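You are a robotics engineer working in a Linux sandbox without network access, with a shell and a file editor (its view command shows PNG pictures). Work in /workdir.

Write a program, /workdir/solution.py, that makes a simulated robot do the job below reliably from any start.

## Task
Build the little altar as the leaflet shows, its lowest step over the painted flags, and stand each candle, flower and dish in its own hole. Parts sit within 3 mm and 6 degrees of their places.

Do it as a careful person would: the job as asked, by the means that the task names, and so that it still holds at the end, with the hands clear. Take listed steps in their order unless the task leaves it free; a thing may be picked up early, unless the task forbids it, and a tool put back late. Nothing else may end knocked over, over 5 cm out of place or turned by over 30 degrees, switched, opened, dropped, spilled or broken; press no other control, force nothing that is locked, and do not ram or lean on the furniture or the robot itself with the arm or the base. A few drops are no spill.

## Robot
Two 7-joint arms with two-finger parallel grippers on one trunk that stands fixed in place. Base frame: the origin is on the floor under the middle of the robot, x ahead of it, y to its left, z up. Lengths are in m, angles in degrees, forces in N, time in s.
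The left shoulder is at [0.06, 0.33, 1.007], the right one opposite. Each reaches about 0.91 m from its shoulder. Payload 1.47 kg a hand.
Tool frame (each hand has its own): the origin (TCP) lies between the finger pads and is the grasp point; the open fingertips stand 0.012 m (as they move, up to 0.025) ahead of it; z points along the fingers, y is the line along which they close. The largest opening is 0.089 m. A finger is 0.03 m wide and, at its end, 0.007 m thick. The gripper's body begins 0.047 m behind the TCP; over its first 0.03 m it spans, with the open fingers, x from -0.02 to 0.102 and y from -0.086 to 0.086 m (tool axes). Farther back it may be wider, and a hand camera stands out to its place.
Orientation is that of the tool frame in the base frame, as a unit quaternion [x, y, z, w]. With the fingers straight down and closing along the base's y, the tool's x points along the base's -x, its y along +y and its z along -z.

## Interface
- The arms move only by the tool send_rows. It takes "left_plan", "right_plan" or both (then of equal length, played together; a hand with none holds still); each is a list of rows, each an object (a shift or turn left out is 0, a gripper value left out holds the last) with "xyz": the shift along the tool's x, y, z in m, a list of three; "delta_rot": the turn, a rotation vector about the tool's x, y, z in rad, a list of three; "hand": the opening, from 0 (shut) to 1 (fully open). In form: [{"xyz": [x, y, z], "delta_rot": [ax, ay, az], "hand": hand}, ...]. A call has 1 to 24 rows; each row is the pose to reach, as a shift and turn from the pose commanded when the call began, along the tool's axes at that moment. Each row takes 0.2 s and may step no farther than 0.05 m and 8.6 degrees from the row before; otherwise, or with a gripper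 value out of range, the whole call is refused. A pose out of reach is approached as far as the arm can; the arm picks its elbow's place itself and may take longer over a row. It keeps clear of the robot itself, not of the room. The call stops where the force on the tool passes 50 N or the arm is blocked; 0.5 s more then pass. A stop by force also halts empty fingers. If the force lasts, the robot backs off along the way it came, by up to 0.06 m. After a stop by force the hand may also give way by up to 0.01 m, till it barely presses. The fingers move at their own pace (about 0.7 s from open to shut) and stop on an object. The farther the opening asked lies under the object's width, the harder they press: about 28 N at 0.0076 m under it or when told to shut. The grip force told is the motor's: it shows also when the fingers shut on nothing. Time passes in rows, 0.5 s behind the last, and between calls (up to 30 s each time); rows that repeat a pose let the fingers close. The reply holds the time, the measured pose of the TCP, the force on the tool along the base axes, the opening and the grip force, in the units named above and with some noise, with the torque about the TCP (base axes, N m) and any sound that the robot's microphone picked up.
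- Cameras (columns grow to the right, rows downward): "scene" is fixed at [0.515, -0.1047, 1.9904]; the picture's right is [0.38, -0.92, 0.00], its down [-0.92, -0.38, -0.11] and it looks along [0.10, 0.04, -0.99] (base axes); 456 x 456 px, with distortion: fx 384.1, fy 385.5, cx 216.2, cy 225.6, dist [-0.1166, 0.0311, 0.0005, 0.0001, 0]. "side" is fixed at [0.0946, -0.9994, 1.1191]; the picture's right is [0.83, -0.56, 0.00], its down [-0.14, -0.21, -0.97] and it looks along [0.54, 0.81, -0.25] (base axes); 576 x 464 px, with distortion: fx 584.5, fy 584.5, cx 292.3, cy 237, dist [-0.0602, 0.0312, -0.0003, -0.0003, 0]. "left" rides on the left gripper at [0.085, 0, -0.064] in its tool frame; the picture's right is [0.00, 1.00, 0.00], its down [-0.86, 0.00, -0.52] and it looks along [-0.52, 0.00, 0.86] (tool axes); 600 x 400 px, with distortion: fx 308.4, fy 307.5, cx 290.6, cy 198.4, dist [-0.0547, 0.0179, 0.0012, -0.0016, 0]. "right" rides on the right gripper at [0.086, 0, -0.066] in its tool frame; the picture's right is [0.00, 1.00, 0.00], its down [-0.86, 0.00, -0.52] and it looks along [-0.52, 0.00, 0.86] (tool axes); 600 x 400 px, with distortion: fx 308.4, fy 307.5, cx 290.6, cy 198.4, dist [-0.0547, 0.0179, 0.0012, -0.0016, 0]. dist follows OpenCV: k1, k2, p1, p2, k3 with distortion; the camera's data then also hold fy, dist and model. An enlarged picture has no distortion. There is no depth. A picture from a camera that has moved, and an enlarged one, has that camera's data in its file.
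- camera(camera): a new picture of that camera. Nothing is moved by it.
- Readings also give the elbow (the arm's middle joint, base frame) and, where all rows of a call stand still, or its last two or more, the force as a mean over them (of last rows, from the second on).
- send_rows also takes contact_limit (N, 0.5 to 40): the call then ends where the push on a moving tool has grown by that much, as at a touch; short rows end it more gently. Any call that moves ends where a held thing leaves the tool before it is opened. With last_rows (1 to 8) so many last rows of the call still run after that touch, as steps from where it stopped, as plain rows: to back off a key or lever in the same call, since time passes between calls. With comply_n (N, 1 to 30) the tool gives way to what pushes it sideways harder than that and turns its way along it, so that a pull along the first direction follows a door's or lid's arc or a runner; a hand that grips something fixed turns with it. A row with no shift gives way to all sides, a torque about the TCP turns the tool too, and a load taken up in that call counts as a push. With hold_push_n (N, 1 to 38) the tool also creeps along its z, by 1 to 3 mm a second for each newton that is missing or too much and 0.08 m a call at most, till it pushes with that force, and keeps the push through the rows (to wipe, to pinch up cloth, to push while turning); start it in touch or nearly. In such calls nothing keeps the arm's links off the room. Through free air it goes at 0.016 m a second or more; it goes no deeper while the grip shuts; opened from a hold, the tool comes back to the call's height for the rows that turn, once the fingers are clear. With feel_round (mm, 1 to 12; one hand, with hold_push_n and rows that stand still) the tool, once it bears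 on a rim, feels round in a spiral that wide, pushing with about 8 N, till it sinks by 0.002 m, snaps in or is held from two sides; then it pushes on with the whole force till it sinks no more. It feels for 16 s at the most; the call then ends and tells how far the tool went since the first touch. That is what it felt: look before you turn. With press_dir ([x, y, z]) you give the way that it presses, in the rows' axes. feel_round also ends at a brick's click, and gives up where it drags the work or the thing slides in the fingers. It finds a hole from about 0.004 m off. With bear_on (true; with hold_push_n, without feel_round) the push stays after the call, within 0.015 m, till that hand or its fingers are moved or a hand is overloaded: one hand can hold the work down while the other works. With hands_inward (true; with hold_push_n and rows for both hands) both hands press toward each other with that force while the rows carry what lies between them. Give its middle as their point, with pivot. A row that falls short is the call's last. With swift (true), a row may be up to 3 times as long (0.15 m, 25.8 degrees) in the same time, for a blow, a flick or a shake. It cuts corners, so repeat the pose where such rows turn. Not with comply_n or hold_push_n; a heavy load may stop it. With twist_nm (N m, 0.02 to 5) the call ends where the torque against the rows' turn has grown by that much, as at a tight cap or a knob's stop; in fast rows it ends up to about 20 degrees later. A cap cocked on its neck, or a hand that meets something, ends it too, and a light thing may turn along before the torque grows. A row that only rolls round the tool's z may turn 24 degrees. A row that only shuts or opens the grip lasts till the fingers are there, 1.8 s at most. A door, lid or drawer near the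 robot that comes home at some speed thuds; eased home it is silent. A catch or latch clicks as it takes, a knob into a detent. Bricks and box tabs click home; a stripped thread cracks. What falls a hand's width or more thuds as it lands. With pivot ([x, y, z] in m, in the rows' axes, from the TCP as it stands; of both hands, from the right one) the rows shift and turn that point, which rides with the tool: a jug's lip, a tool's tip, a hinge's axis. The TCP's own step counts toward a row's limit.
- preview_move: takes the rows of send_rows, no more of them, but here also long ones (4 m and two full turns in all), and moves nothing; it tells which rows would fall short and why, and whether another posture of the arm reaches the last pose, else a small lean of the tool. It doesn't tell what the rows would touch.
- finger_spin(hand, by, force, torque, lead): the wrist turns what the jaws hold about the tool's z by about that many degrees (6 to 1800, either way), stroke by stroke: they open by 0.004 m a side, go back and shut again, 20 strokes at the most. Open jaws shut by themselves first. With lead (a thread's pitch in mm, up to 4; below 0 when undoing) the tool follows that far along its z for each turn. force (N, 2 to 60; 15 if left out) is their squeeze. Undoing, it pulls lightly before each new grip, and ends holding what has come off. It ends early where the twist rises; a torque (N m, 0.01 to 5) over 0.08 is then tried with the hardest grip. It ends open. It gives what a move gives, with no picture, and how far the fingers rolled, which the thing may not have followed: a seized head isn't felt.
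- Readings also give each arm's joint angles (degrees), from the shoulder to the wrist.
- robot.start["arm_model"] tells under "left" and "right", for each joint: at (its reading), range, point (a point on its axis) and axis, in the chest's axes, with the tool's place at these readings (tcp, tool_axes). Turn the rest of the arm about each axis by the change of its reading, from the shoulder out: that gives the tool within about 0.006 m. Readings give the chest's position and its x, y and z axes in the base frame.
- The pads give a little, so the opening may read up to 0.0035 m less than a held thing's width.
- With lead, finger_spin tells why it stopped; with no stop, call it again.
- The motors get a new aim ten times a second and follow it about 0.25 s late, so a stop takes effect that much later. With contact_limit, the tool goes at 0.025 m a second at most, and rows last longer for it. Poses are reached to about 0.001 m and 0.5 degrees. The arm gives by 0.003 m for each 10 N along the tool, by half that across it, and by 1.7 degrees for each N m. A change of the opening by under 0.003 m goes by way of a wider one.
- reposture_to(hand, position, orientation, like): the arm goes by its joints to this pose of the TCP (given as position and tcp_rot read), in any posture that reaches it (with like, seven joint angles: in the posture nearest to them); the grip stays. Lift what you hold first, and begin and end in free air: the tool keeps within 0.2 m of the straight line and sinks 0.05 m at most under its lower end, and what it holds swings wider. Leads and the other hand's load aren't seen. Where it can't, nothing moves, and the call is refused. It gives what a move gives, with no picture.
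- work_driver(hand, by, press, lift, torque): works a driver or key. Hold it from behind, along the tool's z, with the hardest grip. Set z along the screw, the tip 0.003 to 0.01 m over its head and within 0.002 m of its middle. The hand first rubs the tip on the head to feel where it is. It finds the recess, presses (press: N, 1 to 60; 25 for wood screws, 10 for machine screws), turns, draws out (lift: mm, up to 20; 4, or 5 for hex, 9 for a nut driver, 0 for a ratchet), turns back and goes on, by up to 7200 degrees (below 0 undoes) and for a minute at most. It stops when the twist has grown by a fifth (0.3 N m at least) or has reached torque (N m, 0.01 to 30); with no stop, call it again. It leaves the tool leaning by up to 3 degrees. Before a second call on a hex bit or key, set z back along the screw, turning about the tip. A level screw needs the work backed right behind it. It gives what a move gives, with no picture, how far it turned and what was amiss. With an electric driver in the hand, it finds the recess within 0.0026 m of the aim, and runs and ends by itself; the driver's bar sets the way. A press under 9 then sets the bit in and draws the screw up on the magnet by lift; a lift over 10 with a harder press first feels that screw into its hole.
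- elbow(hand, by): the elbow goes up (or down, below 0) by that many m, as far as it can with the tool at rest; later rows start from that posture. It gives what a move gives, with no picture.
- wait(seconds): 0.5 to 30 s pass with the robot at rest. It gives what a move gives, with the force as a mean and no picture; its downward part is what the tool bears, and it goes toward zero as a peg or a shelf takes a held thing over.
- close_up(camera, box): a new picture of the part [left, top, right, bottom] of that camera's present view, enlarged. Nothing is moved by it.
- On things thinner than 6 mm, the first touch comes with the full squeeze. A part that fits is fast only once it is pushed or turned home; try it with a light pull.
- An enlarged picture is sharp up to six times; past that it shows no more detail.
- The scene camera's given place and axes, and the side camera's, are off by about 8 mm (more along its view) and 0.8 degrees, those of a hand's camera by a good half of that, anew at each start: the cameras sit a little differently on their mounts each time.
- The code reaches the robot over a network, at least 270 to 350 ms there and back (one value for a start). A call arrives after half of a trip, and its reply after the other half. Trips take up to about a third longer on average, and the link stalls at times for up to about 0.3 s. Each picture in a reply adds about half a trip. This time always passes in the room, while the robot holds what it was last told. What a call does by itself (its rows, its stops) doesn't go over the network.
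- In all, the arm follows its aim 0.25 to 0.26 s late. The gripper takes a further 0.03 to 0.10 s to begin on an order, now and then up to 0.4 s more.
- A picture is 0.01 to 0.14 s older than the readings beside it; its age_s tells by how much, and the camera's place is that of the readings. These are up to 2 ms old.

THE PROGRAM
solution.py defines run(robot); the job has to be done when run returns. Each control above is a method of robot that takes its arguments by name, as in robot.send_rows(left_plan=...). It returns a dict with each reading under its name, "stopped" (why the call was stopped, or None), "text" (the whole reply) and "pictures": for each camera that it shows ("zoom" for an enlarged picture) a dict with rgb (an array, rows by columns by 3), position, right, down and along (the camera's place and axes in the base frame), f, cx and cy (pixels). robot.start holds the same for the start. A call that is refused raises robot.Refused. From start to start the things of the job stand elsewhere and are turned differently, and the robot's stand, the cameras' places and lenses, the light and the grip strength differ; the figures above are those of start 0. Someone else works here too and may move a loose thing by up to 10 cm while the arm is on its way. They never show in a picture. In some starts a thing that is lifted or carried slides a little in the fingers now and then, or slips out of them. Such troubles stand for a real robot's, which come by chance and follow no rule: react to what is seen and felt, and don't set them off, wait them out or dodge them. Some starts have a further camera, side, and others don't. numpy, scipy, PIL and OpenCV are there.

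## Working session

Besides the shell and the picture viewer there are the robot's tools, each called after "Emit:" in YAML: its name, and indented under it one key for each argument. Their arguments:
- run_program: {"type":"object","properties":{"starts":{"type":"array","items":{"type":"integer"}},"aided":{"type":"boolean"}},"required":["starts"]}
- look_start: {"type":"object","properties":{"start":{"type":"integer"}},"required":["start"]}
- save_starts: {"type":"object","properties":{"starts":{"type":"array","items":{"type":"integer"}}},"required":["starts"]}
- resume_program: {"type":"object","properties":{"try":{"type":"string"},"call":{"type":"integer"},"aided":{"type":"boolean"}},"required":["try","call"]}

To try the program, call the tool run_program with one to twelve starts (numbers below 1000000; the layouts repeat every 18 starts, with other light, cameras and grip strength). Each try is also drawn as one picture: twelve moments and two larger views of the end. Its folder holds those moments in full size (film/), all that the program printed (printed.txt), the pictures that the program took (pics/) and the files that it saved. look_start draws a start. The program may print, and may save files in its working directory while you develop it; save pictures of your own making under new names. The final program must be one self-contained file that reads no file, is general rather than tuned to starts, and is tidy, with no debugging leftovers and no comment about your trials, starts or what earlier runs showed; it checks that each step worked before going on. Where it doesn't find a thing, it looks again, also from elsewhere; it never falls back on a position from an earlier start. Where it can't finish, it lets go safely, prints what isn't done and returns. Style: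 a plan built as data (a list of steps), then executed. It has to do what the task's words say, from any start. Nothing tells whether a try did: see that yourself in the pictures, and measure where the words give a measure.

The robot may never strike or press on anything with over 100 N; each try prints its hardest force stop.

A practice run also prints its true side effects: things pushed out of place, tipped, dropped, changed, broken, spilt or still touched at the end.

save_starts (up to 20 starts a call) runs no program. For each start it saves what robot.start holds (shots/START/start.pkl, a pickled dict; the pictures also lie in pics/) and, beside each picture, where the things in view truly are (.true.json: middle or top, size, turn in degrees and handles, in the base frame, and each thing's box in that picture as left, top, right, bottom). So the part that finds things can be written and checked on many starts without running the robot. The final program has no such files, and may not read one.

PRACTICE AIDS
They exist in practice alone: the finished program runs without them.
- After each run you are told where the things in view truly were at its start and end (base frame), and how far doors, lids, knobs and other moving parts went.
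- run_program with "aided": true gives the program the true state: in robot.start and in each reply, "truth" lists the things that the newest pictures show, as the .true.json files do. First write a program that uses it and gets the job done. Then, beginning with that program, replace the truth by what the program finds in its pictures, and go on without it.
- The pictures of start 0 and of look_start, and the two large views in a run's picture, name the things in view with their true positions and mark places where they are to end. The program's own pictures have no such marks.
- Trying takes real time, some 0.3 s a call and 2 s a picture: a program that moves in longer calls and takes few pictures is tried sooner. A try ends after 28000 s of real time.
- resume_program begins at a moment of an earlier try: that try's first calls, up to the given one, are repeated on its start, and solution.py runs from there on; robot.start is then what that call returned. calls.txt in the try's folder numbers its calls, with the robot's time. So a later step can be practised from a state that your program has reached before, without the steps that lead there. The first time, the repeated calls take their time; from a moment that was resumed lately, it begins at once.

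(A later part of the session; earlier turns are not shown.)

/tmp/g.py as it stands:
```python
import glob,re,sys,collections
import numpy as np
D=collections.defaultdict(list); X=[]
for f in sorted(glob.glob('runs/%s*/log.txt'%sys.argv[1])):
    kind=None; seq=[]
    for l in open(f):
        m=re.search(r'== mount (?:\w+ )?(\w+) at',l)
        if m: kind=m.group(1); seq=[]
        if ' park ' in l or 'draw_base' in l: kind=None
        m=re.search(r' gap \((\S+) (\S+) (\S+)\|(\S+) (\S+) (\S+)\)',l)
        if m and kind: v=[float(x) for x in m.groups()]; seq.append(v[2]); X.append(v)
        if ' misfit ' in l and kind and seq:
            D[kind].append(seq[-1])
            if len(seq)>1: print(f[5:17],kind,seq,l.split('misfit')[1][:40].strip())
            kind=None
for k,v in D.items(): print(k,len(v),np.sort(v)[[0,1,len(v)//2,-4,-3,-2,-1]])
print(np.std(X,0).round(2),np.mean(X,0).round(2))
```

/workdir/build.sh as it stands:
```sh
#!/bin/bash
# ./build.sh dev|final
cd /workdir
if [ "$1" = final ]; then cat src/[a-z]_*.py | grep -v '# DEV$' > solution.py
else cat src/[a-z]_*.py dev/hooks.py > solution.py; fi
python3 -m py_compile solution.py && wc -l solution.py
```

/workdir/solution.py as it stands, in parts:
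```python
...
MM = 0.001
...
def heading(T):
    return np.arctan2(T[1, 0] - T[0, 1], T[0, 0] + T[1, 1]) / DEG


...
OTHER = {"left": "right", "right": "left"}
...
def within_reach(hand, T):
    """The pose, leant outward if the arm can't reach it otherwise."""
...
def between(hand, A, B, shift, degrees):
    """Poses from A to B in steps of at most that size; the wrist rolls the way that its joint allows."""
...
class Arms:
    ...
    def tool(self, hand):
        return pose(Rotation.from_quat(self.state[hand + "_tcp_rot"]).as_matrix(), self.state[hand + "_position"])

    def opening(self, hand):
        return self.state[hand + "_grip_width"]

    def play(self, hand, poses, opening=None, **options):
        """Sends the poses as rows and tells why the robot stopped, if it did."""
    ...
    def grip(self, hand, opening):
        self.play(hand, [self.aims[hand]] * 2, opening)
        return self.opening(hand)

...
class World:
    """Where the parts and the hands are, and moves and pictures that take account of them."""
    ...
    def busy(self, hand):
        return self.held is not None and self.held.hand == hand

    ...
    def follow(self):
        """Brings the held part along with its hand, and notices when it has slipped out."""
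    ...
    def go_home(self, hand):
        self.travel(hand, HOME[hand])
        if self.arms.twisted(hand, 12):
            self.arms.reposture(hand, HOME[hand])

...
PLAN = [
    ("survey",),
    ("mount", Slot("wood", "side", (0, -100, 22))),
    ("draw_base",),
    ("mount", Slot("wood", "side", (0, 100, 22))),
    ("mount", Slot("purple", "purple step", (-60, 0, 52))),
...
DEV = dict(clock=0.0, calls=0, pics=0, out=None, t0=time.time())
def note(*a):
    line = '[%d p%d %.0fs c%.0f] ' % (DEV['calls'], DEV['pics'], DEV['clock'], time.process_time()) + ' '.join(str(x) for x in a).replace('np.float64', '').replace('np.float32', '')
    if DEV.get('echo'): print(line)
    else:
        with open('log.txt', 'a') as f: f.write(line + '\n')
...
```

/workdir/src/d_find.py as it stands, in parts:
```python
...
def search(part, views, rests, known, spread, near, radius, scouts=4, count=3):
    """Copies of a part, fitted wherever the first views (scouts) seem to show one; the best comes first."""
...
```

Emit:
run_program:
  starts: [106,113,114,115,116,117,118,119,120,121,122,123]
  aided: false

```text
start 106: the program ran to its end; ended at 1226 s after 513 calls; force stops 0; side effects: none; picture: runs/014_start106/film.png
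truly, at the start (base frame, m): altar base middle [0.807, -0.025, 0.751], turned -93.0 degrees; stepped side middle [0.845, -0.272, 0.8], turned -90.0 degrees; stepped side middle [0.845, -0.328, 0.8], turned -90.0 degrees; altar step middle [0.722, 0.175, 0.756], turned 0.0 degrees; altar step middle [0.773, 0.373, 0.756], turned -1.0 degrees; altar step middle [0.737, 0.285, 0.756], turned -2.0 degrees; wooden cross middle [0.695, -0.32, 0.799], turned -90.0 degrees; arch post middle [0.645, -0.27, 0.791], turned -90.0 degrees; potted marigold middle [0.695, -0.27, 0.772], turned -90.0 degrees; altar candle middle [0.645, -0.32, 0.773], turned -90.0 degrees; altar candle middle [0.595, -0.32, 0.773], turned -90.0 degrees; gourd bowl middle [0.598, 0.091, 0.753], turned -119.0 degrees; arch post middle [0.645, -0.37, 0.791], turned -90.0 degrees; potted marigold middle [0.695, -0.37, 0.772], turned -90.0 degrees; altar candle middle [0.595, -0.27, 0.773], turned -90.0 degrees; altar candle middle [0.595, -0.37, 0.773], turned -90.0 degrees
truly, at the end (base frame, m): altar base middle [0.628, -0.059, 0.751], turned -91.0 degrees; stepped side middle [0.626, -0.159, 0.802], turned -91.0 degrees; stepped side middle [0.63, 0.041, 0.802], turned -91.0 degrees; altar step middle [0.568, -0.059, 0.796], turned -91.0 degrees; altar step middle [0.629, -0.06, 0.826], turned -91.0 degrees; altar step middle [0.689, -0.06, 0.856], turned -91.0 degrees; wooden cross middle [0.688, -0.06, 0.903], turned -92.0 degrees; arch post middle [0.686, -0.179, 0.895], turned -76.0 degrees; potted marigold middle [0.69, 0.0, 0.877], turned -50.0 degrees; altar candle middle [0.627, -0.132, 0.847], turned 10.0 degrees; altar candle middle [0.629, -0.035, 0.847], turned 9.0 degrees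; gourd bowl middle [0.57, 0.009, 0.807], turned -154.0 degrees; arch post middle [0.692, 0.058, 0.895], turned -41.0 degrees; potted marigold middle [0.687, -0.12, 0.877], turned -62.0 degrees; altar candle middle [0.63, 0.012, 0.847], turned 5.0 degrees; altar candle middle [0.628, -0.083, 0.847], turned 13.0 degrees
The altar is built.

start 113: the program ran to its end; ended at 1111 s after 486 calls; force stops 0; side effects: none; picture: runs/014_start113/film.png
truly, at the start (base frame, m): altar base middle [0.775, -0.053, 0.751], turned -78.0 degrees; stepped side middle [0.845, -0.272, 0.8], turned -90.0 degrees; stepped side middle [0.845, -0.328, 0.8], turned -90.0 degrees; altar step middle [0.758, 0.167, 0.756], turned 4.0 degrees; altar step middle [0.76, 0.393, 0.754], turned -4.0 degrees; altar step middle [0.72, 0.299, 0.756], turned -1.0 degrees; wooden cross middle [0.695, -0.32, 0.799], turned -90.0 degrees; arch post middle [0.645, -0.27, 0.791], turned -90.0 degrees; potted marigold middle [0.695, -0.27, 0.772], turned -90.0 degrees; altar candle middle [0.645, -0.32, 0.773], turned -90.0 degrees; altar candle middle [0.595, -0.32, 0.773], turned -90.0 degrees; gourd bowl middle [0.602, 0.009, 0.753], turned -79.0 degrees; arch post middle [0.645, -0.37, 0.791], turned -90.0 degrees; potted marigold middle [0.695, -0.37, 0.772], turned -90.0 degrees; altar candle middle [0.595, -0.27, 0.773], turned -90.0 degrees; altar candle middle [0.595, -0.37, 0.773], turned -90.0 degrees
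truly, at the end (base frame, m): altar base middle [0.626, -0.06, 0.751], turned -91.0 degrees; stepped side middle [0.627, 0.04, 0.802], turned -91.0 degrees; stepped side middle [0.625, -0.16, 0.802], turned -91.0 degrees; altar step middle [0.566, -0.06, 0.796], turned -91.0 degrees; altar step middle [0.626, -0.06, 0.826], turned -91.0 degrees; altar step middle [0.686, -0.061, 0.856], turned -91.0 degrees; wooden cross middle [0.686, -0.061, 0.903], turned -91.0 degrees; arch post middle [0.688, 0.057, 0.895], turned -88.0 degrees; potted marigold middle [0.687, -0.001, 0.877], turned -60.0 degrees; altar candle middle [0.625, -0.132, 0.847], turned 7.0 degrees; altar candle middle [0.626, -0.036, 0.847], turned 3.0 degrees; gourd bowl middle [0.565, -0.128, 0.807], turned -115.0 degrees; arch post middle [0.684, -0.179, 0.895], turned -79.0 degrees; potted marigold middle [0.685, -0.121, 0.877], turned -61.0 degrees; altar candle middle [0.627, 0.012, 0.847], turned -1.0 degrees; altar candle middle [0.625, -0.084, 0.847], turned 15.0 degrees
The altar is built.

start 114: the program ran to its end; ended at 1158 s after 499 calls; force stops 0; side effects: none; picture: runs/014_start114/film.png
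truly, at the start (base frame, m): altar base middle [0.796, -0.059, 0.751], turned -74.0 degrees; stepped side middle [0.845, -0.272, 0.8], turned -90.0 degrees; stepped side middle [0.845, -0.328, 0.8], turned -90.0 degrees; altar step middle [0.755, 0.159, 0.756], turned 0.0 degrees; altar step middle [0.74, 0.347, 0.756], turned 0.0 degrees; altar step middle [0.778, 0.248, 0.756], turned -4.0 degrees; wooden cross middle [0.695, -0.32, 0.799], turned -90.0 degrees; arch post middle [0.645, -0.27, 0.791], turned -90.0 degrees; potted marigold middle [0.695, -0.27, 0.772], turned -90.0 degrees; altar candle middle [0.645, -0.32, 0.773], turned -90.0 degrees; altar candle middle [0.595, -0.32, 0.773], turned -90.0 degrees; gourd bowl middle [0.593, 0.06, 0.753], turned -71.0 degrees; arch post middle [0.645, -0.37, 0.791], turned -90.0 degrees; potted marigold middle [0.695, -0.37, 0.772], turned -90.0 degrees; altar candle middle [0.595, -0.27, 0.773], turned -90.0 degrees; altar candle middle [0.595, -0.37, 0.773], turned -90.0 degrees
truly, at the end (base frame, m): altar base middle [0.627, -0.059, 0.751], turned -90.0 degrees; stepped side middle [0.626, -0.159, 0.802], turned -90.0 degrees; stepped side middle [0.628, 0.041, 0.802], turned -90.0 degrees; altar step middle [0.567, -0.059, 0.796], turned -90.0 degrees; altar step middle [0.627, -0.06, 0.826], turned -91.0 degrees; altar step middle [0.687, -0.06, 0.856], turned -90.0 degrees; wooden cross middle [0.686, -0.059, 0.903], turned -90.0 degrees; arch post middle [0.688, 0.058, 0.895], turned -90.0 degrees; potted marigold middle [0.687, 0.0, 0.877], turned -59.0 degrees; altar candle middle [0.627, -0.132, 0.847], turned 11.0 degrees; altar candle middle [0.628, -0.036, 0.847], turned 10.0 degrees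; gourd bowl middle [0.567, 0.009, 0.807], turned -102.0 degrees; arch post middle [0.685, -0.178, 0.895], turned -78.0 degrees; potted marigold middle [0.687, -0.12, 0.877], turned -58.0 degrees; altar candle middle [0.628, 0.013, 0.847], turned -6.0 degrees; altar candle middle [0.627, -0.084, 0.847], turned 14.0 degrees
The altar is built.

start 115: the program ran to its end; ended at 1169 s after 514 calls; force stops 0; side effects: none; picture: runs/014_start115/film.png
truly, at the start (base frame, m): altar base middle [0.745, -0.062, 0.751], turned -92.0 degrees; stepped side middle [0.845, -0.272, 0.8], turned -90.0 degrees; stepped side middle [0.845, -0.328, 0.8], turned -90.0 degrees; altar step middle [0.744, 0.166, 0.756], turned 5.0 degrees; altar step middle [0.705, 0.368, 0.756], turned -1.0 degrees; altar step middle [0.755, 0.258, 0.756], turned 0.0 degrees; wooden cross middle [0.695, -0.32, 0.799], turned -90.0 degrees; arch post middle [0.645, -0.27, 0.791], turned -90.0 degrees; potted marigold middle [0.695, -0.27, 0.772], turned -90.0 degrees; altar candle middle [0.645, -0.32, 0.773], turned -90.0 degrees; altar candle middle [0.595, -0.32, 0.773], turned -90.0 degrees; gourd bowl middle [0.574, 0.074, 0.753], turned -88.0 degrees; arch post middle [0.645, -0.37, 0.791], turned -90.0 degrees; potted marigold middle [0.695, -0.37, 0.772], turned -90.0 degrees; altar candle middle [0.595, -0.27, 0.773], turned -90.0 degrees; altar candle middle [0.595, -0.37, 0.773], turned -90.0 degrees
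truly, at the end (base frame, m): altar base middle [0.627, -0.06, 0.751], turned -91.0 degrees; stepped side middle [0.628, 0.04, 0.802], turned -91.0 degrees; stepped side middle [0.625, -0.16, 0.802], turned -91.0 degrees; altar step middle [0.567, -0.058, 0.796], turned -91.0 degrees; altar step middle [0.627, -0.059, 0.826], turned -91.0 degrees; altar step middle [0.686, -0.06, 0.856], turned -91.0 degrees; wooden cross middle [0.687, -0.061, 0.903], turned -91.0 degrees; arch post middle [0.687, 0.058, 0.895], turned -80.0 degrees; potted marigold middle [0.687, 0.0, 0.877], turned -61.0 degrees; altar candle middle [0.626, -0.131, 0.847], turned -2.0 degrees; altar candle middle [0.628, -0.035, 0.847], turned 2.0 degrees; gourd bowl middle [0.568, 0.01, 0.807], turned -116.0 degrees; arch post middle [0.684, -0.178, 0.895], turned -77.0 degrees; potted marigold middle [0.685, -0.121, 0.877], turned -66.0 degrees; altar candle middle [0.628, 0.013, 0.847], turned -3.0 degrees; altar candle middle [0.626, -0.083, 0.847], turned 13.0 degrees
The altar is built.

start 116: the program ran to its end; ended at 1196 s after 517 calls; force stops 0; side effects: none; picture: runs/014_start116/film.png
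truly, at the start (base frame, m): altar base middle [0.742, -0.051, 0.751], turned -92.0 degrees; stepped side middle [0.845, -0.272, 0.8], turned -90.0 degrees; stepped side middle [0.845, -0.328, 0.8], turned -90.0 degrees; altar step middle [0.719, 0.174, 0.756], turned 2.0 degrees; altar step middle [0.758, 0.364, 0.756], turned -1.0 degrees; altar step middle [0.686, 0.281, 0.756], turned 1.0 degrees; wooden cross middle [0.695, -0.32, 0.799], turned -90.0 degrees; arch post middle [0.645, -0.27, 0.791], turned -90.0 degrees; potted marigold middle [0.695, -0.27, 0.772], turned -90.0 degrees; altar candle middle [0.645, -0.32, 0.773], turned -90.0 degrees; altar candle middle [0.595, -0.32, 0.773], turned -90.0 degrees; gourd bowl middle [0.576, 0.095, 0.753], turned -76.0 degrees; arch post middle [0.645, -0.37, 0.791], turned -90.0 degrees; potted marigold middle [0.695, -0.37, 0.772], turned -90.0 degrees; altar candle middle [0.595, -0.27, 0.773], turned -90.0 degrees; altar candle middle [0.595, -0.37, 0.773], turned -90.0 degrees
truly, at the end (base frame, m): altar base middle [0.629, -0.054, 0.751], turned -91.0 degrees; stepped side middle [0.63, 0.046, 0.802], turned -91.0 degrees; stepped side middle [0.628, -0.154, 0.802], turned -91.0 degrees; altar step middle [0.569, -0.053, 0.796], turned -91.0 degrees; altar step middle [0.628, -0.054, 0.826], turned -91.0 degrees; altar step middle [0.688, -0.055, 0.856], turned -91.0 degrees; wooden cross middle [0.688, -0.055, 0.903], turned -91.0 degrees; arch post middle [0.687, -0.172, 0.895], turned -80.0 degrees; potted marigold middle [0.687, -0.114, 0.877], turned -76.0 degrees; altar candle middle [0.627, -0.126, 0.847], turned 9.0 degrees; altar candle middle [0.628, -0.031, 0.847], turned 11.0 degrees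; gourd bowl middle [0.571, 0.016, 0.807], turned -121.0 degrees; arch post middle [0.69, 0.063, 0.895], turned -18.0 degrees; potted marigold middle [0.689, 0.006, 0.877], turned -30.0 degrees; altar candle middle [0.63, 0.017, 0.847], turned 0.0 degrees; altar candle middle [0.628, -0.078, 0.847], turned 16.0 degrees
The altar is built.

start 117: the program ran to its end; ended at 1181 s after 502 calls; force stops 0; side effects: none; picture: runs/014_start117/film.png
truly, at the start (base frame, m): altar base middle [0.79, -0.072, 0.751], turned -94.0 degrees; stepped side middle [0.845, -0.272, 0.8], turned -90.0 degrees; stepped side middle [0.845, -0.328, 0.8], turned -90.0 degrees; altar step middle [0.685, 0.164, 0.754], turned -2.0 degrees; altar step middle [0.737, 0.369, 0.756], turned 1.0 degrees; altar step middle [0.702, 0.254, 0.756], turned -4.0 degrees; wooden cross middle [0.695, -0.32, 0.799], turned -90.0 degrees; arch post middle [0.645, -0.27, 0.791], turned -90.0 degrees; potted marigold middle [0.695, -0.27, 0.772], turned -90.0 degrees; altar candle middle [0.645, -0.32, 0.773], turned -90.0 degrees; altar candle middle [0.595, -0.32, 0.773], turned -90.0 degrees; gourd bowl middle [0.601, 0.089, 0.753], turned -76.0 degrees; arch post middle [0.645, -0.37, 0.791], turned -90.0 degrees; potted marigold middle [0.695, -0.37, 0.772], turned -90.0 degrees; altar candle middle [0.595, -0.27, 0.773], turned -90.0 degrees; altar candle middle [0.595, -0.37, 0.773], turned -90.0 degrees
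truly, at the end (base frame, m): altar base middle [0.628, -0.061, 0.751], turned -91.0 degrees; stepped side middle [0.63, 0.039, 0.802], turned -91.0 degrees; stepped side middle [0.626, -0.161, 0.802], turned -91.0 degrees; altar step middle [0.568, -0.06, 0.796], turned -91.0 degrees; altar step middle [0.628, -0.061, 0.826], turned -91.0 degrees; altar step middle [0.688, -0.062, 0.856], turned -91.0 degrees; wooden cross middle [0.688, -0.061, 0.903], turned -91.0 degrees; arch post middle [0.691, 0.057, 0.895], turned -88.0 degrees; potted marigold middle [0.69, -0.002, 0.877], turned -57.0 degrees; altar candle middle [0.627, -0.133, 0.847], turned 0.0 degrees; altar candle middle [0.629, -0.036, 0.847], turned 13.0 degrees; gourd bowl middle [0.57, 0.009, 0.807], turned -103.0 degrees; arch post middle [0.687, -0.18, 0.895], turned -78.0 degrees; potted marigold middle [0.687, -0.122, 0.877], turned -66.0 degrees; altar candle middle [0.63, 0.012, 0.847], turned 2.0 degrees; altar candle middle [0.628, -0.084, 0.847], turned 10.0 degrees
The altar is built.

start 118: the program ran to its end; ended at 1169 s after 488 calls; force stops 0; side effects: none; picture: runs/014_start118/film.png
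truly, at the start (base frame, m): altar base middle [0.785, -0.04, 0.751], turned -75.0 degrees; stepped side middle [0.845, -0.272, 0.8], turned -90.0 degrees; stepped side middle [0.845, -0.328, 0.8], turned -90.0 degrees; altar step middle [0.74, 0.173, 0.756], turned 0.0 degrees; altar step middle [0.745, 0.373, 0.756], turned 0.0 degrees; altar step middle [0.705, 0.267, 0.756], turned -2.0 degrees; wooden cross middle [0.695, -0.32, 0.799], turned -90.0 degrees; arch post middle [0.645, -0.27, 0.791], turned -90.0 degrees; potted marigold middle [0.695, -0.27, 0.772], turned -90.0 degrees; altar candle middle [0.645, -0.32, 0.773], turned -90.0 degrees; altar candle middle [0.595, -0.32, 0.773], turned -90.0 degrees; gourd bowl middle [0.568, 0.025, 0.753], turned -85.0 degrees; arch post middle [0.645, -0.37, 0.791], turned -90.0 degrees; potted marigold middle [0.695, -0.37, 0.772], turned -90.0 degrees; altar candle middle [0.595, -0.27, 0.773], turned -90.0 degrees; altar candle middle [0.595, -0.37, 0.773], turned -90.0 degrees
truly, at the end (base frame, m): altar base middle [0.629, -0.06, 0.751], turned -91.0 degrees; stepped side middle [0.628, -0.16, 0.802], turned -91.0 degrees; stepped side middle [0.63, 0.04, 0.802], turned -91.0 degrees; altar step middle [0.57, -0.059, 0.796], turned -91.0 degrees; altar step middle [0.629, -0.059, 0.826], turned -91.0 degrees; altar step middle [0.689, -0.06, 0.856], turned -91.0 degrees; wooden cross middle [0.69, -0.06, 0.903], turned -90.0 degrees; arch post middle [0.69, 0.058, 0.895], turned -88.0 degrees; potted marigold middle [0.69, 0.0, 0.877], turned -153.0 degrees; altar candle middle [0.629, -0.131, 0.847], turned 0.0 degrees; altar candle middle [0.63, -0.035, 0.847], turned 0.0 degrees; gourd bowl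 middle [0.571, 0.008, 0.807], turned -112.0 degrees; arch post middle [0.689, -0.179, 0.895], turned -77.0 degrees; potted marigold middle [0.689, -0.12, 0.877], turned -68.0 degrees; altar candle middle [0.63, 0.013, 0.847], turned 7.0 degrees; altar candle middle [0.63, -0.083, 0.847], turned 14.0 degrees
The altar is built.

start 119: the program ran to its end; ended at 1137 s after 500 calls; force stops 0; side effects: none; picture: runs/014_start119/film.png
truly, at the start (base frame, m): altar base middle [0.742, -0.088, 0.751], turned -91.0 degrees; stepped side middle [0.845, -0.272, 0.8], turned -90.0 degrees; stepped side middle [0.845, -0.328, 0.8], turned -90.0 degrees; altar step middle [0.735, 0.17, 0.756], turned -1.0 degrees; altar step middle [0.761, 0.374, 0.756], turned 3.0 degrees; altar step middle [0.687, 0.249, 0.756], turned 0.0 degrees; wooden cross middle [0.695, -0.32, 0.799], turned -90.0 degrees; arch post middle [0.645, -0.27, 0.791], turned -90.0 degrees; potted marigold middle [0.695, -0.27, 0.772], turned -90.0 degrees; altar candle middle [0.645, -0.32, 0.773], turned -90.0 degrees; altar candle middle [0.595, -0.32, 0.773], turned -90.0 degrees; gourd bowl middle [0.571, 0.011, 0.753], turned -106.0 degrees; arch post middle [0.645, -0.37, 0.791], turned -90.0 degrees; potted marigold middle [0.695, -0.37, 0.772], turned -90.0 degrees; altar candle middle [0.595, -0.27, 0.773], turned -90.0 degrees; altar candle middle [0.595, -0.37, 0.773], turned -90.0 degrees
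truly, at the end (base frame, m): altar base middle [0.627, -0.059, 0.751], turned -91.0 degrees; stepped side middle [0.63, 0.041, 0.802], turned -91.0 degrees; stepped side middle [0.626, -0.159, 0.802], turned -91.0 degrees; altar step middle [0.568, -0.058, 0.796], turned -91.0 degrees; altar step middle [0.628, -0.058, 0.826], turned -91.0 degrees; altar step middle [0.688, -0.06, 0.856], turned -91.0 degrees; wooden cross middle [0.688, -0.06, 0.903], turned -91.0 degrees; arch post middle [0.691, 0.058, 0.895], turned -88.0 degrees; potted marigold middle [0.69, 0.0, 0.877], turned -51.0 degrees; altar candle middle [0.627, -0.131, 0.847], turned -1.0 degrees; altar candle middle [0.629, -0.034, 0.847], turned 11.0 degrees; gourd bowl middle [0.569, 0.009, 0.807], turned -129.0 degrees; arch post middle [0.686, -0.178, 0.895], turned -79.0 degrees; potted marigold middle [0.687, -0.12, 0.877], turned -62.0 degrees; altar candle middle [0.629, 0.014, 0.847], turned -21.0 degrees; altar candle middle [0.628, -0.083, 0.847], turned 14.0 degrees
The altar is built.

start 120: the program ran to its end; ended at 1130 s after 489 calls; force stops 0; side effects: none; picture: runs/014_start120/film.png
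truly, at the start (base frame, m): altar base middle [0.79, -0.064, 0.751], turned -95.0 degrees; stepped side middle [0.845, -0.272, 0.8], turned -90.0 degrees; stepped side middle [0.845, -0.328, 0.8], turned -90.0 degrees; altar step middle [0.741, 0.164, 0.756], turned 2.0 degrees; altar step middle [0.666, 0.378, 0.756], turned -6.0 degrees; altar step middle [0.698, 0.281, 0.756], turned 3.0 degrees; wooden cross middle [0.695, -0.32, 0.799], turned -90.0 degrees; arch post middle [0.645, -0.27, 0.791], turned -90.0 degrees; potted marigold middle [0.695, -0.27, 0.772], turned -90.0 degrees; altar candle middle [0.645, -0.32, 0.773], turned -90.0 degrees; altar candle middle [0.595, -0.32, 0.773], turned -90.0 degrees; gourd bowl middle [0.608, 0.044, 0.753], turned -84.0 degrees; arch post middle [0.645, -0.37, 0.791], turned -90.0 degrees; potted marigold middle [0.695, -0.37, 0.772], turned -90.0 degrees; altar candle middle [0.595, -0.27, 0.773], turned -90.0 degrees; altar candle middle [0.595, -0.37, 0.773], turned -90.0 degrees
truly, at the end (base frame, m): altar base middle [0.629, -0.06, 0.751], turned -91.0 degrees; stepped side middle [0.63, 0.04, 0.802], turned -91.0 degrees; stepped side middle [0.628, -0.16, 0.802], turned -91.0 degrees; altar step middle [0.569, -0.059, 0.796], turned -91.0 degrees; altar step middle [0.629, -0.06, 0.826], turned -91.0 degrees; altar step middle [0.689, -0.06, 0.856], turned -91.0 degrees; wooden cross middle [0.689, -0.06, 0.903], turned -91.0 degrees; arch post middle [0.691, 0.058, 0.895], turned -90.0 degrees; potted marigold middle [0.69, 0.0, 0.877], turned -49.0 degrees; altar candle middle [0.628, -0.132, 0.847], turned 7.0 degrees; altar candle middle [0.629, -0.036, 0.847], turned 0.0 degrees; gourd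 bowl middle [0.57, 0.008, 0.807], turned -87.0 degrees; arch post middle [0.687, -0.178, 0.895], turned -65.0 degrees; potted marigold middle [0.688, -0.12, 0.877], turned -66.0 degrees; altar candle middle [0.63, 0.012, 0.847], turned 4.0 degrees; altar candle middle [0.629, -0.084, 0.847], turned 14.0 degrees
The altar is built.

start 121: the program ran to its end; ended at 1158 s after 496 calls; force stops 0; side effects: none; picture: runs/014_start121/film.png
truly, at the start (base frame, m): altar base middle [0.759, -0.037, 0.751], turned -90.0 degrees; stepped side middle [0.845, -0.272, 0.8], turned -90.0 degrees; stepped side middle [0.845, -0.328, 0.8], turned -90.0 degrees; altar step middle [0.702, 0.164, 0.756], turned 4.0 degrees; altar step middle [0.737, 0.391, 0.754], turned 5.0 degrees; altar step middle [0.701, 0.266, 0.756], turned 0.0 degrees; wooden cross middle [0.695, -0.32, 0.799], turned -90.0 degrees; arch post middle [0.645, -0.27, 0.791], turned -90.0 degrees; potted marigold middle [0.695, -0.27, 0.772], turned -90.0 degrees; altar candle middle [0.645, -0.32, 0.773], turned -90.0 degrees; altar candle middle [0.595, -0.32, 0.773], turned -90.0 degrees; gourd bowl middle [0.61, 0.059, 0.753], turned -83.0 degrees; arch post middle [0.645, -0.37, 0.791], turned -90.0 degrees; potted marigold middle [0.695, -0.37, 0.772], turned -90.0 degrees; altar candle middle [0.595, -0.27, 0.773], turned -90.0 degrees; altar candle middle [0.595, -0.37, 0.773], turned -90.0 degrees
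truly, at the end (base frame, m): altar base middle [0.628, -0.055, 0.751], turned -91.0 degrees; stepped side middle [0.629, 0.045, 0.802], turned -91.0 degrees; stepped side middle [0.627, -0.155, 0.802], turned -90.0 degrees; altar step middle [0.568, -0.054, 0.796], turned -90.0 degrees; altar step middle [0.628, -0.055, 0.826], turned -90.0 degrees; altar step middle [0.688, -0.056, 0.856], turned -91.0 degrees; wooden cross middle [0.688, -0.056, 0.903], turned -91.0 degrees; arch post middle [0.69, 0.063, 0.895], turned -89.0 degrees; potted marigold middle [0.688, -0.116, 0.877], turned -77.0 degrees; altar candle middle [0.628, -0.127, 0.847], turned 8.0 degrees; altar candle middle [0.629, -0.031, 0.847], turned 14.0 degrees; gourd bowl middle [0.569, 0.013, 0.807], turned -118.0 degrees; arch post middle [0.687, -0.174, 0.895], turned -61.0 degrees; potted marigold middle [0.689, 0.004, 0.877], turned -30.0 degrees; altar candle middle [0.629, 0.017, 0.847], turned -2.0 degrees; altar candle middle [0.628, -0.079, 0.847], turned 15.0 degrees
The altar is built.

start 122: the program ran to its end; ended at 1148 s after 507 calls; force stops 0; side effects: none; picture: runs/014_start122/film.png
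truly, at the start (base frame, m): altar base middle [0.772, -0.058, 0.751], turned -77.0 degrees; stepped side middle [0.845, -0.272, 0.8], turned -90.0 degrees; stepped side middle [0.845, -0.328, 0.8], turned -90.0 degrees; altar step middle [0.719, 0.17, 0.756], turned 1.0 degrees; altar step middle [0.736, 0.343, 0.756], turned 0.0 degrees; altar step middle [0.72, 0.263, 0.756], turned 2.0 degrees; wooden cross middle [0.695, -0.32, 0.799], turned -90.0 degrees; arch post middle [0.645, -0.27, 0.791], turned -90.0 degrees; potted marigold middle [0.695, -0.27, 0.772], turned -90.0 degrees; altar candle middle [0.645, -0.32, 0.773], turned -90.0 degrees; altar candle middle [0.595, -0.32, 0.773], turned -90.0 degrees; gourd bowl middle [0.588, -0.004, 0.753], turned -91.0 degrees; arch post middle [0.645, -0.37, 0.791], turned -90.0 degrees; potted marigold middle [0.695, -0.37, 0.772], turned -90.0 degrees; altar candle middle [0.595, -0.27, 0.773], turned -90.0 degrees; altar candle middle [0.595, -0.37, 0.773], turned -90.0 degrees
truly, at the end (base frame, m): altar base middle [0.627, -0.06, 0.751], turned -90.0 degrees; stepped side middle [0.628, 0.04, 0.802], turned -90.0 degrees; stepped side middle [0.627, -0.16, 0.802], turned -90.0 degrees; altar step middle [0.568, -0.06, 0.796], turned -90.0 degrees; altar step middle [0.628, -0.06, 0.826], turned -90.0 degrees; altar step middle [0.687, -0.061, 0.856], turned -91.0 degrees; wooden cross middle [0.687, -0.061, 0.903], turned -90.0 degrees; arch post middle [0.688, 0.058, 0.895], turned -80.0 degrees; potted marigold middle [0.688, -0.001, 0.877], turned -59.0 degrees; altar candle middle [0.627, -0.132, 0.847], turned 10.0 degrees; altar candle middle [0.628, -0.036, 0.847], turned -1.0 degrees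; gourd bowl middle [0.569, 0.007, 0.807], turned -121.0 degrees; arch post middle [0.686, -0.179, 0.895], turned -72.0 degrees; potted marigold middle [0.687, -0.121, 0.877], turned -67.0 degrees; altar candle middle [0.628, 0.012, 0.847], turned -9.0 degrees; altar candle middle [0.628, -0.084, 0.847], turned 14.0 degrees
The altar is built.

start 123: the program ran to its end; ended at 1151 s after 501 calls; force stops 0; side effects: none; picture: runs/014_start123/film.png
truly, at the start (base frame, m): altar base middle [0.789, -0.062, 0.751], turned -70.0 degrees; stepped side middle [0.845, -0.272, 0.8], turned -90.0 degrees; stepped side middle [0.845, -0.328, 0.8], turned -90.0 degrees; altar step middle [0.741, 0.161, 0.756], turned 1.0 degrees; altar step middle [0.74, 0.393, 0.754], turned -1.0 degrees; altar step middle [0.758, 0.268, 0.756], turned 0.0 degrees; wooden cross middle [0.695, -0.32, 0.799], turned -90.0 degrees; arch post middle [0.645, -0.27, 0.791], turned -90.0 degrees; potted marigold middle [0.695, -0.27, 0.772], turned -90.0 degrees; altar candle middle [0.645, -0.32, 0.773], turned -90.0 degrees; altar candle middle [0.595, -0.32, 0.773], turned -90.0 degrees; gourd bowl middle [0.585, 0.071, 0.753], turned -76.0 degrees; arch post middle [0.645, -0.37, 0.791], turned -90.0 degrees; potted marigold middle [0.695, -0.37, 0.772], turned -90.0 degrees; altar candle middle [0.595, -0.27, 0.773], turned -90.0 degrees; altar candle middle [0.595, -0.37, 0.773], turned -90.0 degrees
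truly, at the end (base frame, m): altar base middle [0.629, -0.061, 0.751], turned -90.0 degrees; stepped side middle [0.629, -0.161, 0.802], turned -90.0 degrees; stepped side middle [0.629, 0.039, 0.802], turned -90.0 degrees; altar step middle [0.57, -0.06, 0.796], turned -90.0 degrees; altar step middle [0.63, -0.06, 0.826], turned -90.0 degrees; altar step middle [0.689, -0.061, 0.856], turned -90.0 degrees; wooden cross middle [0.689, -0.061, 0.903], turned -90.0 degrees; arch post middle [0.689, 0.057, 0.895], turned -87.0 degrees; potted marigold middle [0.689, -0.001, 0.877], turned -59.0 degrees; altar candle middle [0.63, -0.132, 0.847], turned -1.0 degrees; altar candle middle [0.63, -0.036, 0.847], turned 12.0 degrees; gourd bowl middle [0.569, -0.127, 0.807], turned -104.0 degrees; arch post middle [0.689, -0.179, 0.895], turned -75.0 degrees; potted marigold middle [0.689, -0.121, 0.877], turned -72.0 degrees; altar candle middle [0.63, 0.012, 0.847], turned 1.0 degrees; altar candle middle [0.63, -0.084, 0.847], turned 12.0 degrees
The altar is built.
```

```bash
cd /workdir; grep -H "TROUBLE\|STOP\|TEXT\|REFUSED" runs/014_start*/log.txt | sed 's#runs/014_start##; s#/log.txt##' | cut -c1-170; python /tmp/g.py 014 | cut -c1-110; cat > /tmp/fin.py <<'E'
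import cv2,glob,os,sys,numpy as np
D=sorted(glob.glob(f'/workdir/runs/{sys.argv[1]}_start*'),key=lambda d:int(d.split('start')[1]))
k=int(sys.argv[2]); I=[]
for d in D:
    f=sorted(glob.glob(d+'/pics/*_zoom.png'),key=lambda f:int(os.path.basename(f).split('_')[0]))[k]
    im=cv2.resize(cv2.imread(f),(480,320),interpolation=cv2.INTER_AREA); im=(255*(im/255)**.75).astype(np.uint8)
    cv2.putText(im,d.split('start')[1],(5,22),0,.8,(0,255,255),2); I.append(im)
while len(I)%3: I.append(I[0]*0)
cv2.imwrite('/workdir/v/a.png',np.vstack([np.hstack(I[i:i+3]) for i in range(0,len(I),3)]))
E
python /tmp/fin.py 014 -1
```

```text
014_start113 side [15.7, 0.7] 0.93 (0.0 0.1 0.5|-0.1 -0.0 -0.1) wood
014_start114 side [16.9, 0.2] 0.93 (0.0 -0.6 0.3|-0.1 -0.0 -0.1) wood
014_start114 bowl [5.4, -0.2] 0.96 (0.1 0.0 -0.2|0.2 0.1 0.0) cream b
014_start115 side [18.7, 0.7] 0.91 (-0.4 0.1 0.6|0.0 -0.0 -0.0) wood
014_start115 marigold [12.3, 0.5] 0.91 (0.8 0.5 0.1|0.2 0.4 0.0) yellow m
014_start115 post [12.1, 0.1] 0.94 (-0.5 0.1 0.5|-0.1 0.0 -0.0) wood
014_start116 step [5.6, 0.2] 0.95 (1.9 0.0 -0.4|-0.1 0.0 0.0) purple
014_start116 bowl [7.0, -0.5] 0.96 (0.6 -0.2 -0.2|0.1 -0.1 0.0) cream
014_start116 bowl [5.9, 4.6, -0.3] 0.94 (0.4 1.0 -0.3|0.3 -0.1 0.0) cream
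014_start117 cross [3.7, 3.8, 0.6] 0.88 (0.1 0.2 0.1|-0.2 0.1 -0.0) green
014_start119 side [16.3, 15.2, 0.3] 0.92 (0.2 0.3 0.6|0.2 -0.1 -0.1) wood s
014_start122 post [11.4, 0.4] 0.92 (0.1 -0.5 0.2|0.1 0.1 -0.0) wood p
014_start122 arch [6.0, 6.1, 0.3] 0.92 (0.3 0.4 0.3|-0.0 -0.1 0.0) green
014_start123 side [18.6, 0.4] 0.91 (-0.6 0.4 0.7|0.1 -0.1 -0.0) wood
014_start123 step [2.6, 0.2] 0.98 (0.1 0.3 -0.0|0.1 0.2 0.1) pink st
014_start123 candle [9.9, 0.2] 0.89 (0.5 0.4 0.1|0.1 -0.3 -0.0) white
014_start123 candle [10.7, -0.1] 0.91 (0.4 0.3 -0.1|0.0 -0.2 -0.0) blue
side 24 [0.2 0.3 0.5 0.7 0.7 0.7 0.7]
step 36 [-0.7 -0.5  0.   0.3  0.3  0.3  0.5]
cross 12 [0.4 0.5 0.6 0.7 0.8 0.9 1. ]
marigold 24 [0.1 0.1 0.5 0.7 0.8 0.8 0.9]
post 24 [-0.2 -0.1  0.4  0.5  0.5  0.5  0.5]
arch 12 [-0.3  0.   0.2  0.3  0.3  0.4  0.8]
candle 48 [-0.3 -0.3  0.1  0.3  0.3  0.4  0.4]
pot 12 [-0.4 -0.   0.4  0.4  0.5  0.6  0.9]
bowl 24 [-0.5 -0.4 -0.1  0.1  0.2  0.3  0.4]
[0.65 0.63 3.18 0.15 0.16 0.17] [ 0.23  0.12  1.07 -0.01 -0.03 -0.01]
```

View /workdir/v/a.png

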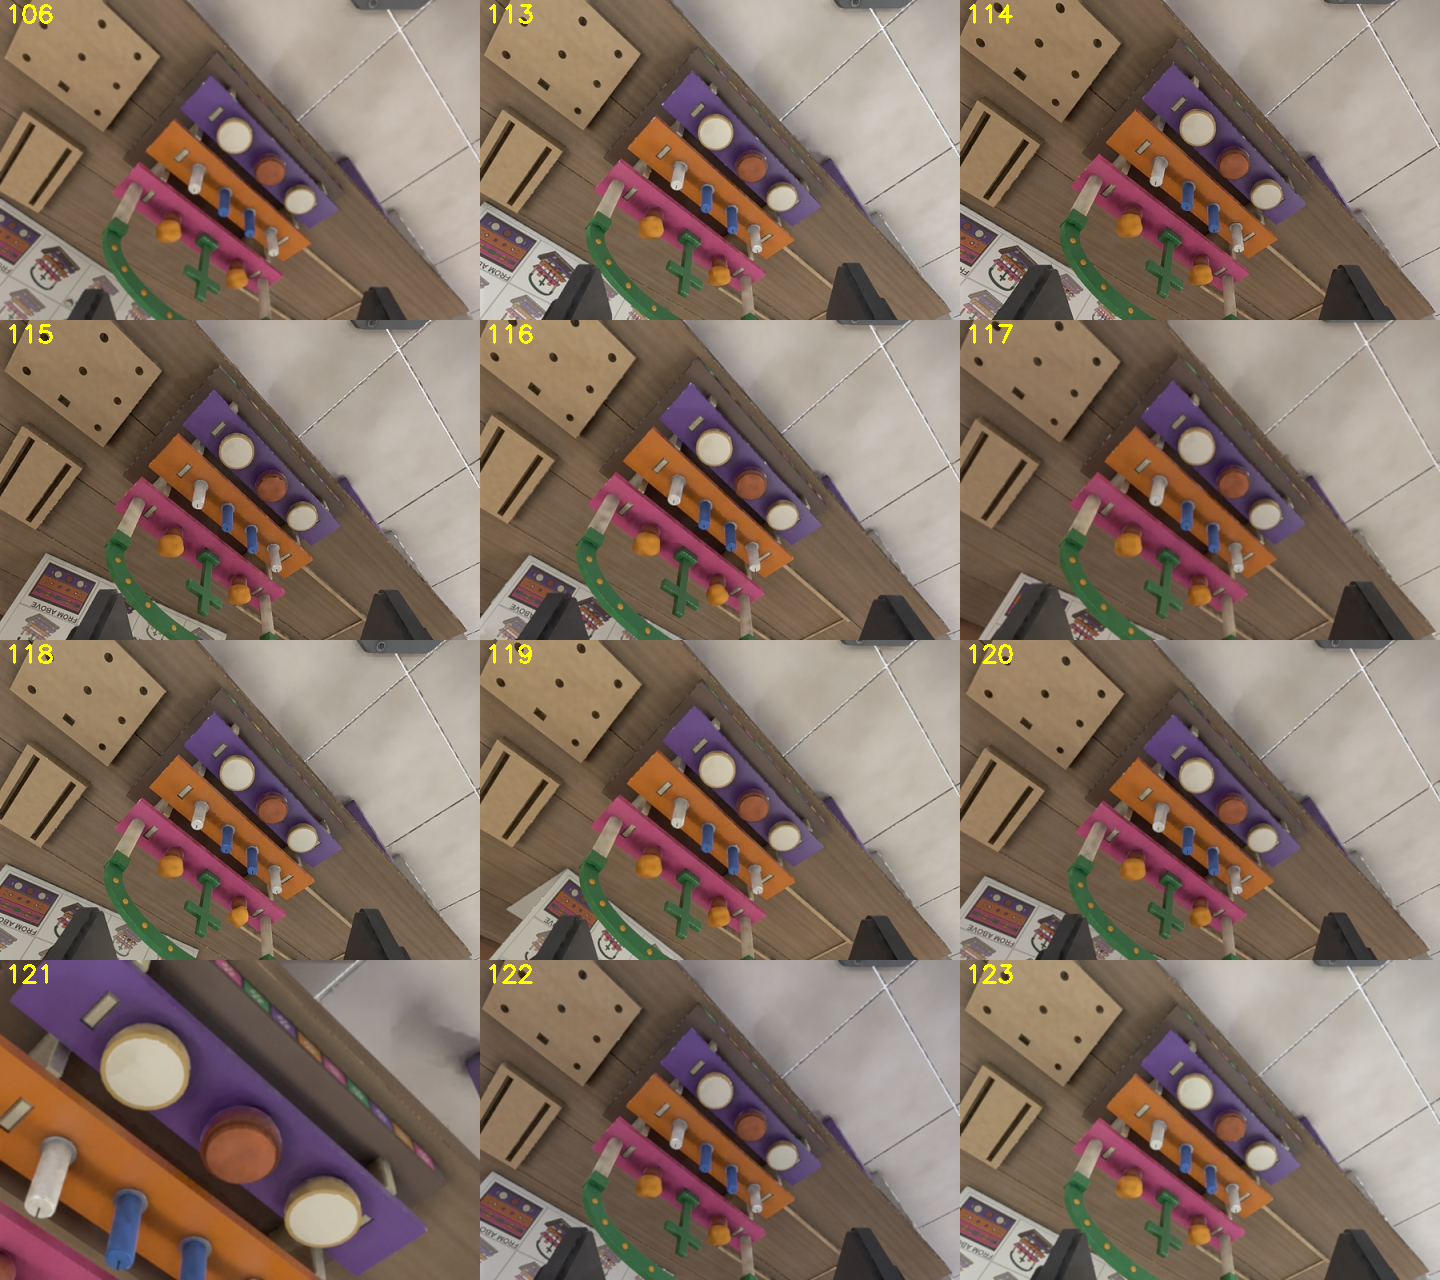

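```bash
cd /workdir; cp -r src src_014; for f in $(grep -l "slipped\|isn't where" runs/01[0-4]_start*/log.txt); do echo "--- $f $(tail -1 $(dirname $f)/printed.txt | cut -c1-50)"; grep -B4 -m1 "slipped\|isn't where" $f | grep -v trial | cut -c1-175 | tail -4; done; echo; echo slides; grep -h " gauge " runs/01[2-4]_start*/log.txt -H | awk '{s=$0; gsub(/[()|]/," ",s); n=split(s,a," "); if (a[7]^2+a[8]^2+a[9]^2>25 || a[10]^2+a[11]^2+a[12]^2>25) print}' | sed 's#runs/##; s#/log.txt##' | cut -c1-130
```

```text
--- runs/012_start14/log.txt The altar is built.
[144 p32 339s c81] refit purple step 0.97 (0.7 0.4 0.9|-0.3 -0.1 -0.0)
[147 p32 345s c81] grip 0.0559 [-0.5, 0.3, 1.7] (0.2 0.7 -0.2|-0.1 0.1 -0.0)
[149 p32 350s c82] STOP stopped in row 8 (left hand): the held thing left the tool; the commanded pose is now the measured one
[149 p32 350s c82] TROUBLE the purple step slipped out of the fingers 
--- runs/012_start15/log.txt    inspect
[157 p35 381s c90] refit orange step 0.98 (-0.4 -0.3 1.6|-0.1 0.0 0.1)
[160 p35 388s c90] grip 0.0561 [0.7, 0.3, -0.4] (-0.6 0.6 0.5|0.2 0.0 0.1)
[162 p35 392s c90] STOP stopped in row 4 (left hand): the held thing left the tool; the commanded pose is now the measured one
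[162 p35 392s c90] TROUBLE the orange step slipped out of the fingers 
--- runs/012_start16/log.txt The altar is built.
[468 p112 1090s c184] == mount cream bowl at (-60, 68, 60)
[468 p112 1090s c192] take bowl left 6.8 <0.568 0.376 0.775 yaw60 lean10 sp236 q[-17  29  72]> <0.569 0.000 0.831 yaw-1 lean10 sp150 q[-9 40 39]>
[471 p113 1103s c192] refit bowl 0.03 (-1.3 -1.3 0.1|0.0 -0.0 -0.1)
[471 p113 1103s c192] TROUBLE the cream bowl isn't where it was 
--- runs/012_start54/log.txt The altar is built.
[61 p18 153s c73] park bowl [0.568 0.256 0.745] 0.0
[61 p18 153s c73] take bowl left 0.0 <0.591 0.076 0.773 yaw-30 lean0 sp136 q[ 0 44 -5]> <0.568 0.256 0.772 yaw-15 lean0 sp211 q[ 0 36 -7]>
[64 p19 162s c73] refit bowl 0.0 (0.3 -0.1 -0.0|0.0 -0.0 0.0)
[64 p19 162s c73] TROUBLE the cream bowl isn't where it was 
--- runs/013_start101/log.txt The altar is built.
[63 p18 158s c82] park bowl [0.568 0.424 0.745] 0.0
[63 p18 158s c82] take bowl left 0.0 <0.569 0.011 0.772 yaw-31 lean0 sp124 q[ 0 46  1]> <0.568 0.424 0.772 yaw15 lean0 sp208 q[ 0 37  5]>
[66 p19 167s c83] refit bowl 0.01 (-0.1 -0.2 -0.0|-0.0 -0.0 -0.0)
[66 p19 167s c83] TROUBLE the cream bowl isn't where it was 
--- runs/013_start106/log.txt    inspect
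[313 p79 764s c179] refit pink step 0.98 (0.0 -0.2 -0.2|0.2 0.1 -0.0)
[316 p79 772s c179] grip 0.056 [-0.3, -0.1, 0.3] (0.1 0.1 -0.7|-0.1 0.0 -0.1)
[318 p79 777s c179] STOP stopped in row 7 (right hand): the held thing left the tool; the commanded pose is now the measured one
[318 p79 777s c179] TROUBLE the pink step slipped out of the fingers 
--- runs/013_start110/log.txt The altar is built.
[136 p30 321s c102] refit purple step 0.97 (-0.1 0.4 0.2|-0.2 0.0 0.0)
[139 p30 328s c102] grip 0.0558 [0.8, 1.3, 0.5] (0.8 -0.6 -0.2|0.2 -0.1 -0.0)
[142 p30 336s c102] STOP stopped in row 7 (left hand): the held thing left the tool; the commanded pose is now the measured one
[142 p30 336s c102] TROUBLE the purple step slipped out of the fingers 

slides
012_start14:[126 p27 302s c80] gauge 0.84 (1.0 -0.1 -5.8|0.2 -2.0 -0.1) 0.72 (0.3 0.9 0.3|-0.0 0.0 -0.2)
012_start14:[465 p106 1088s c170] gauge 0.78 (-3.0 -0.7 -7.0|0.6 10.4 -0.5) 0.87 (0.1 -0.2 0.4|-0.0 0.0 -0.4)
012_start16:[332 p78 762s c120] gauge 0.91 (0.1 1.3 -6.7|0.1 0.1 -0.1) 0.66 (0.3 0.5 -0.5|-0.0 0.0 0.2)
012_start7:[189 p43 436s c95] gauge 0.97 (0.1 0.8 -7.0|1.5 -0.0 0.0) 0.93 (0.1 -0.4 -0.3|0.0 0.0 0.1)
013_start103:[56 p16 146s c78] gauge 0.94 (-0.8 -0.0 -13.0|0.1 0.2 -0.0) 0.53 (-1.0 1.3 0.1|-0.0 0.0 0.1)
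013_start103:[322 p74 751s c121] gauge 0.87 (0.0 -4.8 -3.9|-1.8 0.1 -0.0) 0.68 (-0.2 -1.0 -0.3|-0.0 0.0 -0.2)
013_start104:[152 p32 368s c82] gauge 0.96 (-0.2 -1.9 -5.1|-0.1 0.0 -0.1) 0.76 (0.5 -0.2 0.4|0.0 0.0 0.2)
013_start110:[196 p43 455s c120] gauge 0.98 (0.2 1.6 -5.3|4.1 -0.3 -0.1) 0.7 (-0.5 0.1 0.1|-0.0 0.0 -0.1)
013_start110:[390 p89 890s c151] gauge 0.91 (0.0 4.4 -5.0|4.2 -0.1 -0.0) 0.57 (0.2 0.7 -0.1|-0.0 0.0 0.3)
013_start112:[126 p27 301s c97] gauge 0.87 (-0.4 0.0 -11.1|0.1 1.1 0.0) 0.7 (-0.1 -0.4 0.1|-0.0 -0.0 -0.0)
014_start113:[316 p72 720s c124] gauge 0.93 (0.2 2.0 -5.0|1.5 -0.0 -0.1) 0.87 (-0.1 0.1 1.0|0.0 0.0 -0.1)
014_start116:[126 p27 309s c89] gauge 0.87 (2.9 -0.1 -7.0|-0.0 -2.1 -0.0) 0.73 (0.0 1.0 -0.3|-0.0 -0.0 0.0)
014_start117:[328 p75 758s c119] gauge 0.91 (0.1 4.0 -3.5|3.3 -0.1 -0.1) 0.91 (0.0 0.5 0.7|-0.0 0.0 -0.2)
```

```bash
cd /workdir; python - <<'E'
import glob,re,numpy as np,collections
rows=[]
for f in sorted(glob.glob('runs/01[2-4]_start*/log.txt')):
    L=open(f).read().split('\n')
    cur=None
    for i,l in enumerate(L):
        m=re.search(r'take (\w+ step) (\w+) ([\d.]+) <([\d.-]+) ([\d.-]+) ([\d.-]+) yaw(-?\d+) lean(-?\d+)',l)
        if m: cur=(f[5:-8],m[1],m[2],float(m[3]),float(m[6]),int(m[8]))
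        elif ' take ' in l: cur=None
        if cur and 'slipped' in l: rows.append(cur+('DROP',)); cur=None
        m=re.search(r'gauge [\d.]+ \(([^|]*)\|([^)]*)\)',l)
        if cur and m: rows.append(cur+(float(m[1].split()[2]),m[2])); cur=None
print(collections.Counter((r[1],r[5],round((r[4]-.752)*1000/3)*3) for r in rows).most_common(14))
for r in rows:
    if r[6]=='DROP' or r[6]<-2.5: print(r)
E
```

```text
[(('pink step', 15, 18), 24), (('purple step', 0, 15), 17), (('purple step', 10, 15), 9), (('orange step', 10, 15), 8), (('orange step', 0, 15), 8), (('orange step', 10, 18), 6), (('pink step', 20, 18), 5), (('purple step', 10, 18), 5), (('purple step', -4, 12), 3), (('orange step', 10, 24), 3), (('pink step', 15, 15), 3), (('orange step', -1, 18), 2), (('orange step', 11, 21), 2), (('purple step', 0, 12), 2)]
('012_start14', 'purple step', 'left', 0.7, 0.766, 0, 'DROP')
('012_start14', 'purple step', 'left', 0.7, 0.763, -4, -4.4, '-0.1 -0.0 0.0')
('012_start15', 'orange step', 'left', 13.0, 0.775, 10, 'DROP')
('012_start7', 'pink step', 'left', 4.3, 0.769, 15, -7.0, '1.5 -0.0 0.0')
('013_start104', 'purple step', 'left', 0.7, 0.766, 0, -5.1, '-0.1 0.0 -0.1')
('013_start106', 'pink step', 'right', 8.1, 0.775, 26, 'DROP')
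('013_start110', 'purple step', 'left', 1.1, 0.768, 10, 'DROP')
('013_start110', 'orange step', 'left', 3.4, 0.771, -14, -5.3, '4.1 -0.3 -0.1')
('014_start122', 'purple step', 'left', 0.7, 0.766, 0, -4.7, '-0.0 -0.0 -0.0')
```

```bash
cd /workdir; cat > dev/drop.py <<'E'

# ---- DEV: let one step go somewhere along its carry
del PLAN[7:-1]
_travel = World.travel
def _dropping(self, hand, goal, opening=None):
    if 'drop' not in DEV:
        rng = np.random.default_rng(int(np.asarray(self.arms.robot.start['pictures']['scene']['rgb'], np.int64).sum()))
        DEV['drop'] = [rng.choice(['purple step', 'orange step', 'pink step']), rng.uniform(0.03, 1.0)]
    if self.busy(hand) and self.held.part.kind == DEV['drop'][0]:
        DEV['drop'][0] = None
        way = self.way(hand, goal, self.arms.opening(hand))[0]
        if self.way(hand, goal, self.arms.opening(hand))[1] < 10 * MM: self.go_home(OTHER[hand])
        poses = [T for A, B in zip([self.arms.aims[hand]] + way, way) for T in between(hand, A, B, 0.025, 7)]
        n = max(1, int(DEV['drop'][1] * len(poses)))
        self.arms.play(hand, [within_reach(hand, T) for T in poses[:n]])
        note('DROP', self.held.part, round(DEV['drop'][1], 2), (self.arms.tool(hand) @ self.held.in_hand)[:3, 3], heading(self.arms.tool(hand) @ self.held.in_hand))
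        self.arms.grip(hand, 0.061); self.arms.grip(hand, 0); self.follow()
    return _travel(self, hand, goal, opening)
World.travel = _dropping
E
./build.sh dev; cat dev/drop.py >> solution.py; python -m py_compile solution.py
```

```text
1942 solution.py
```

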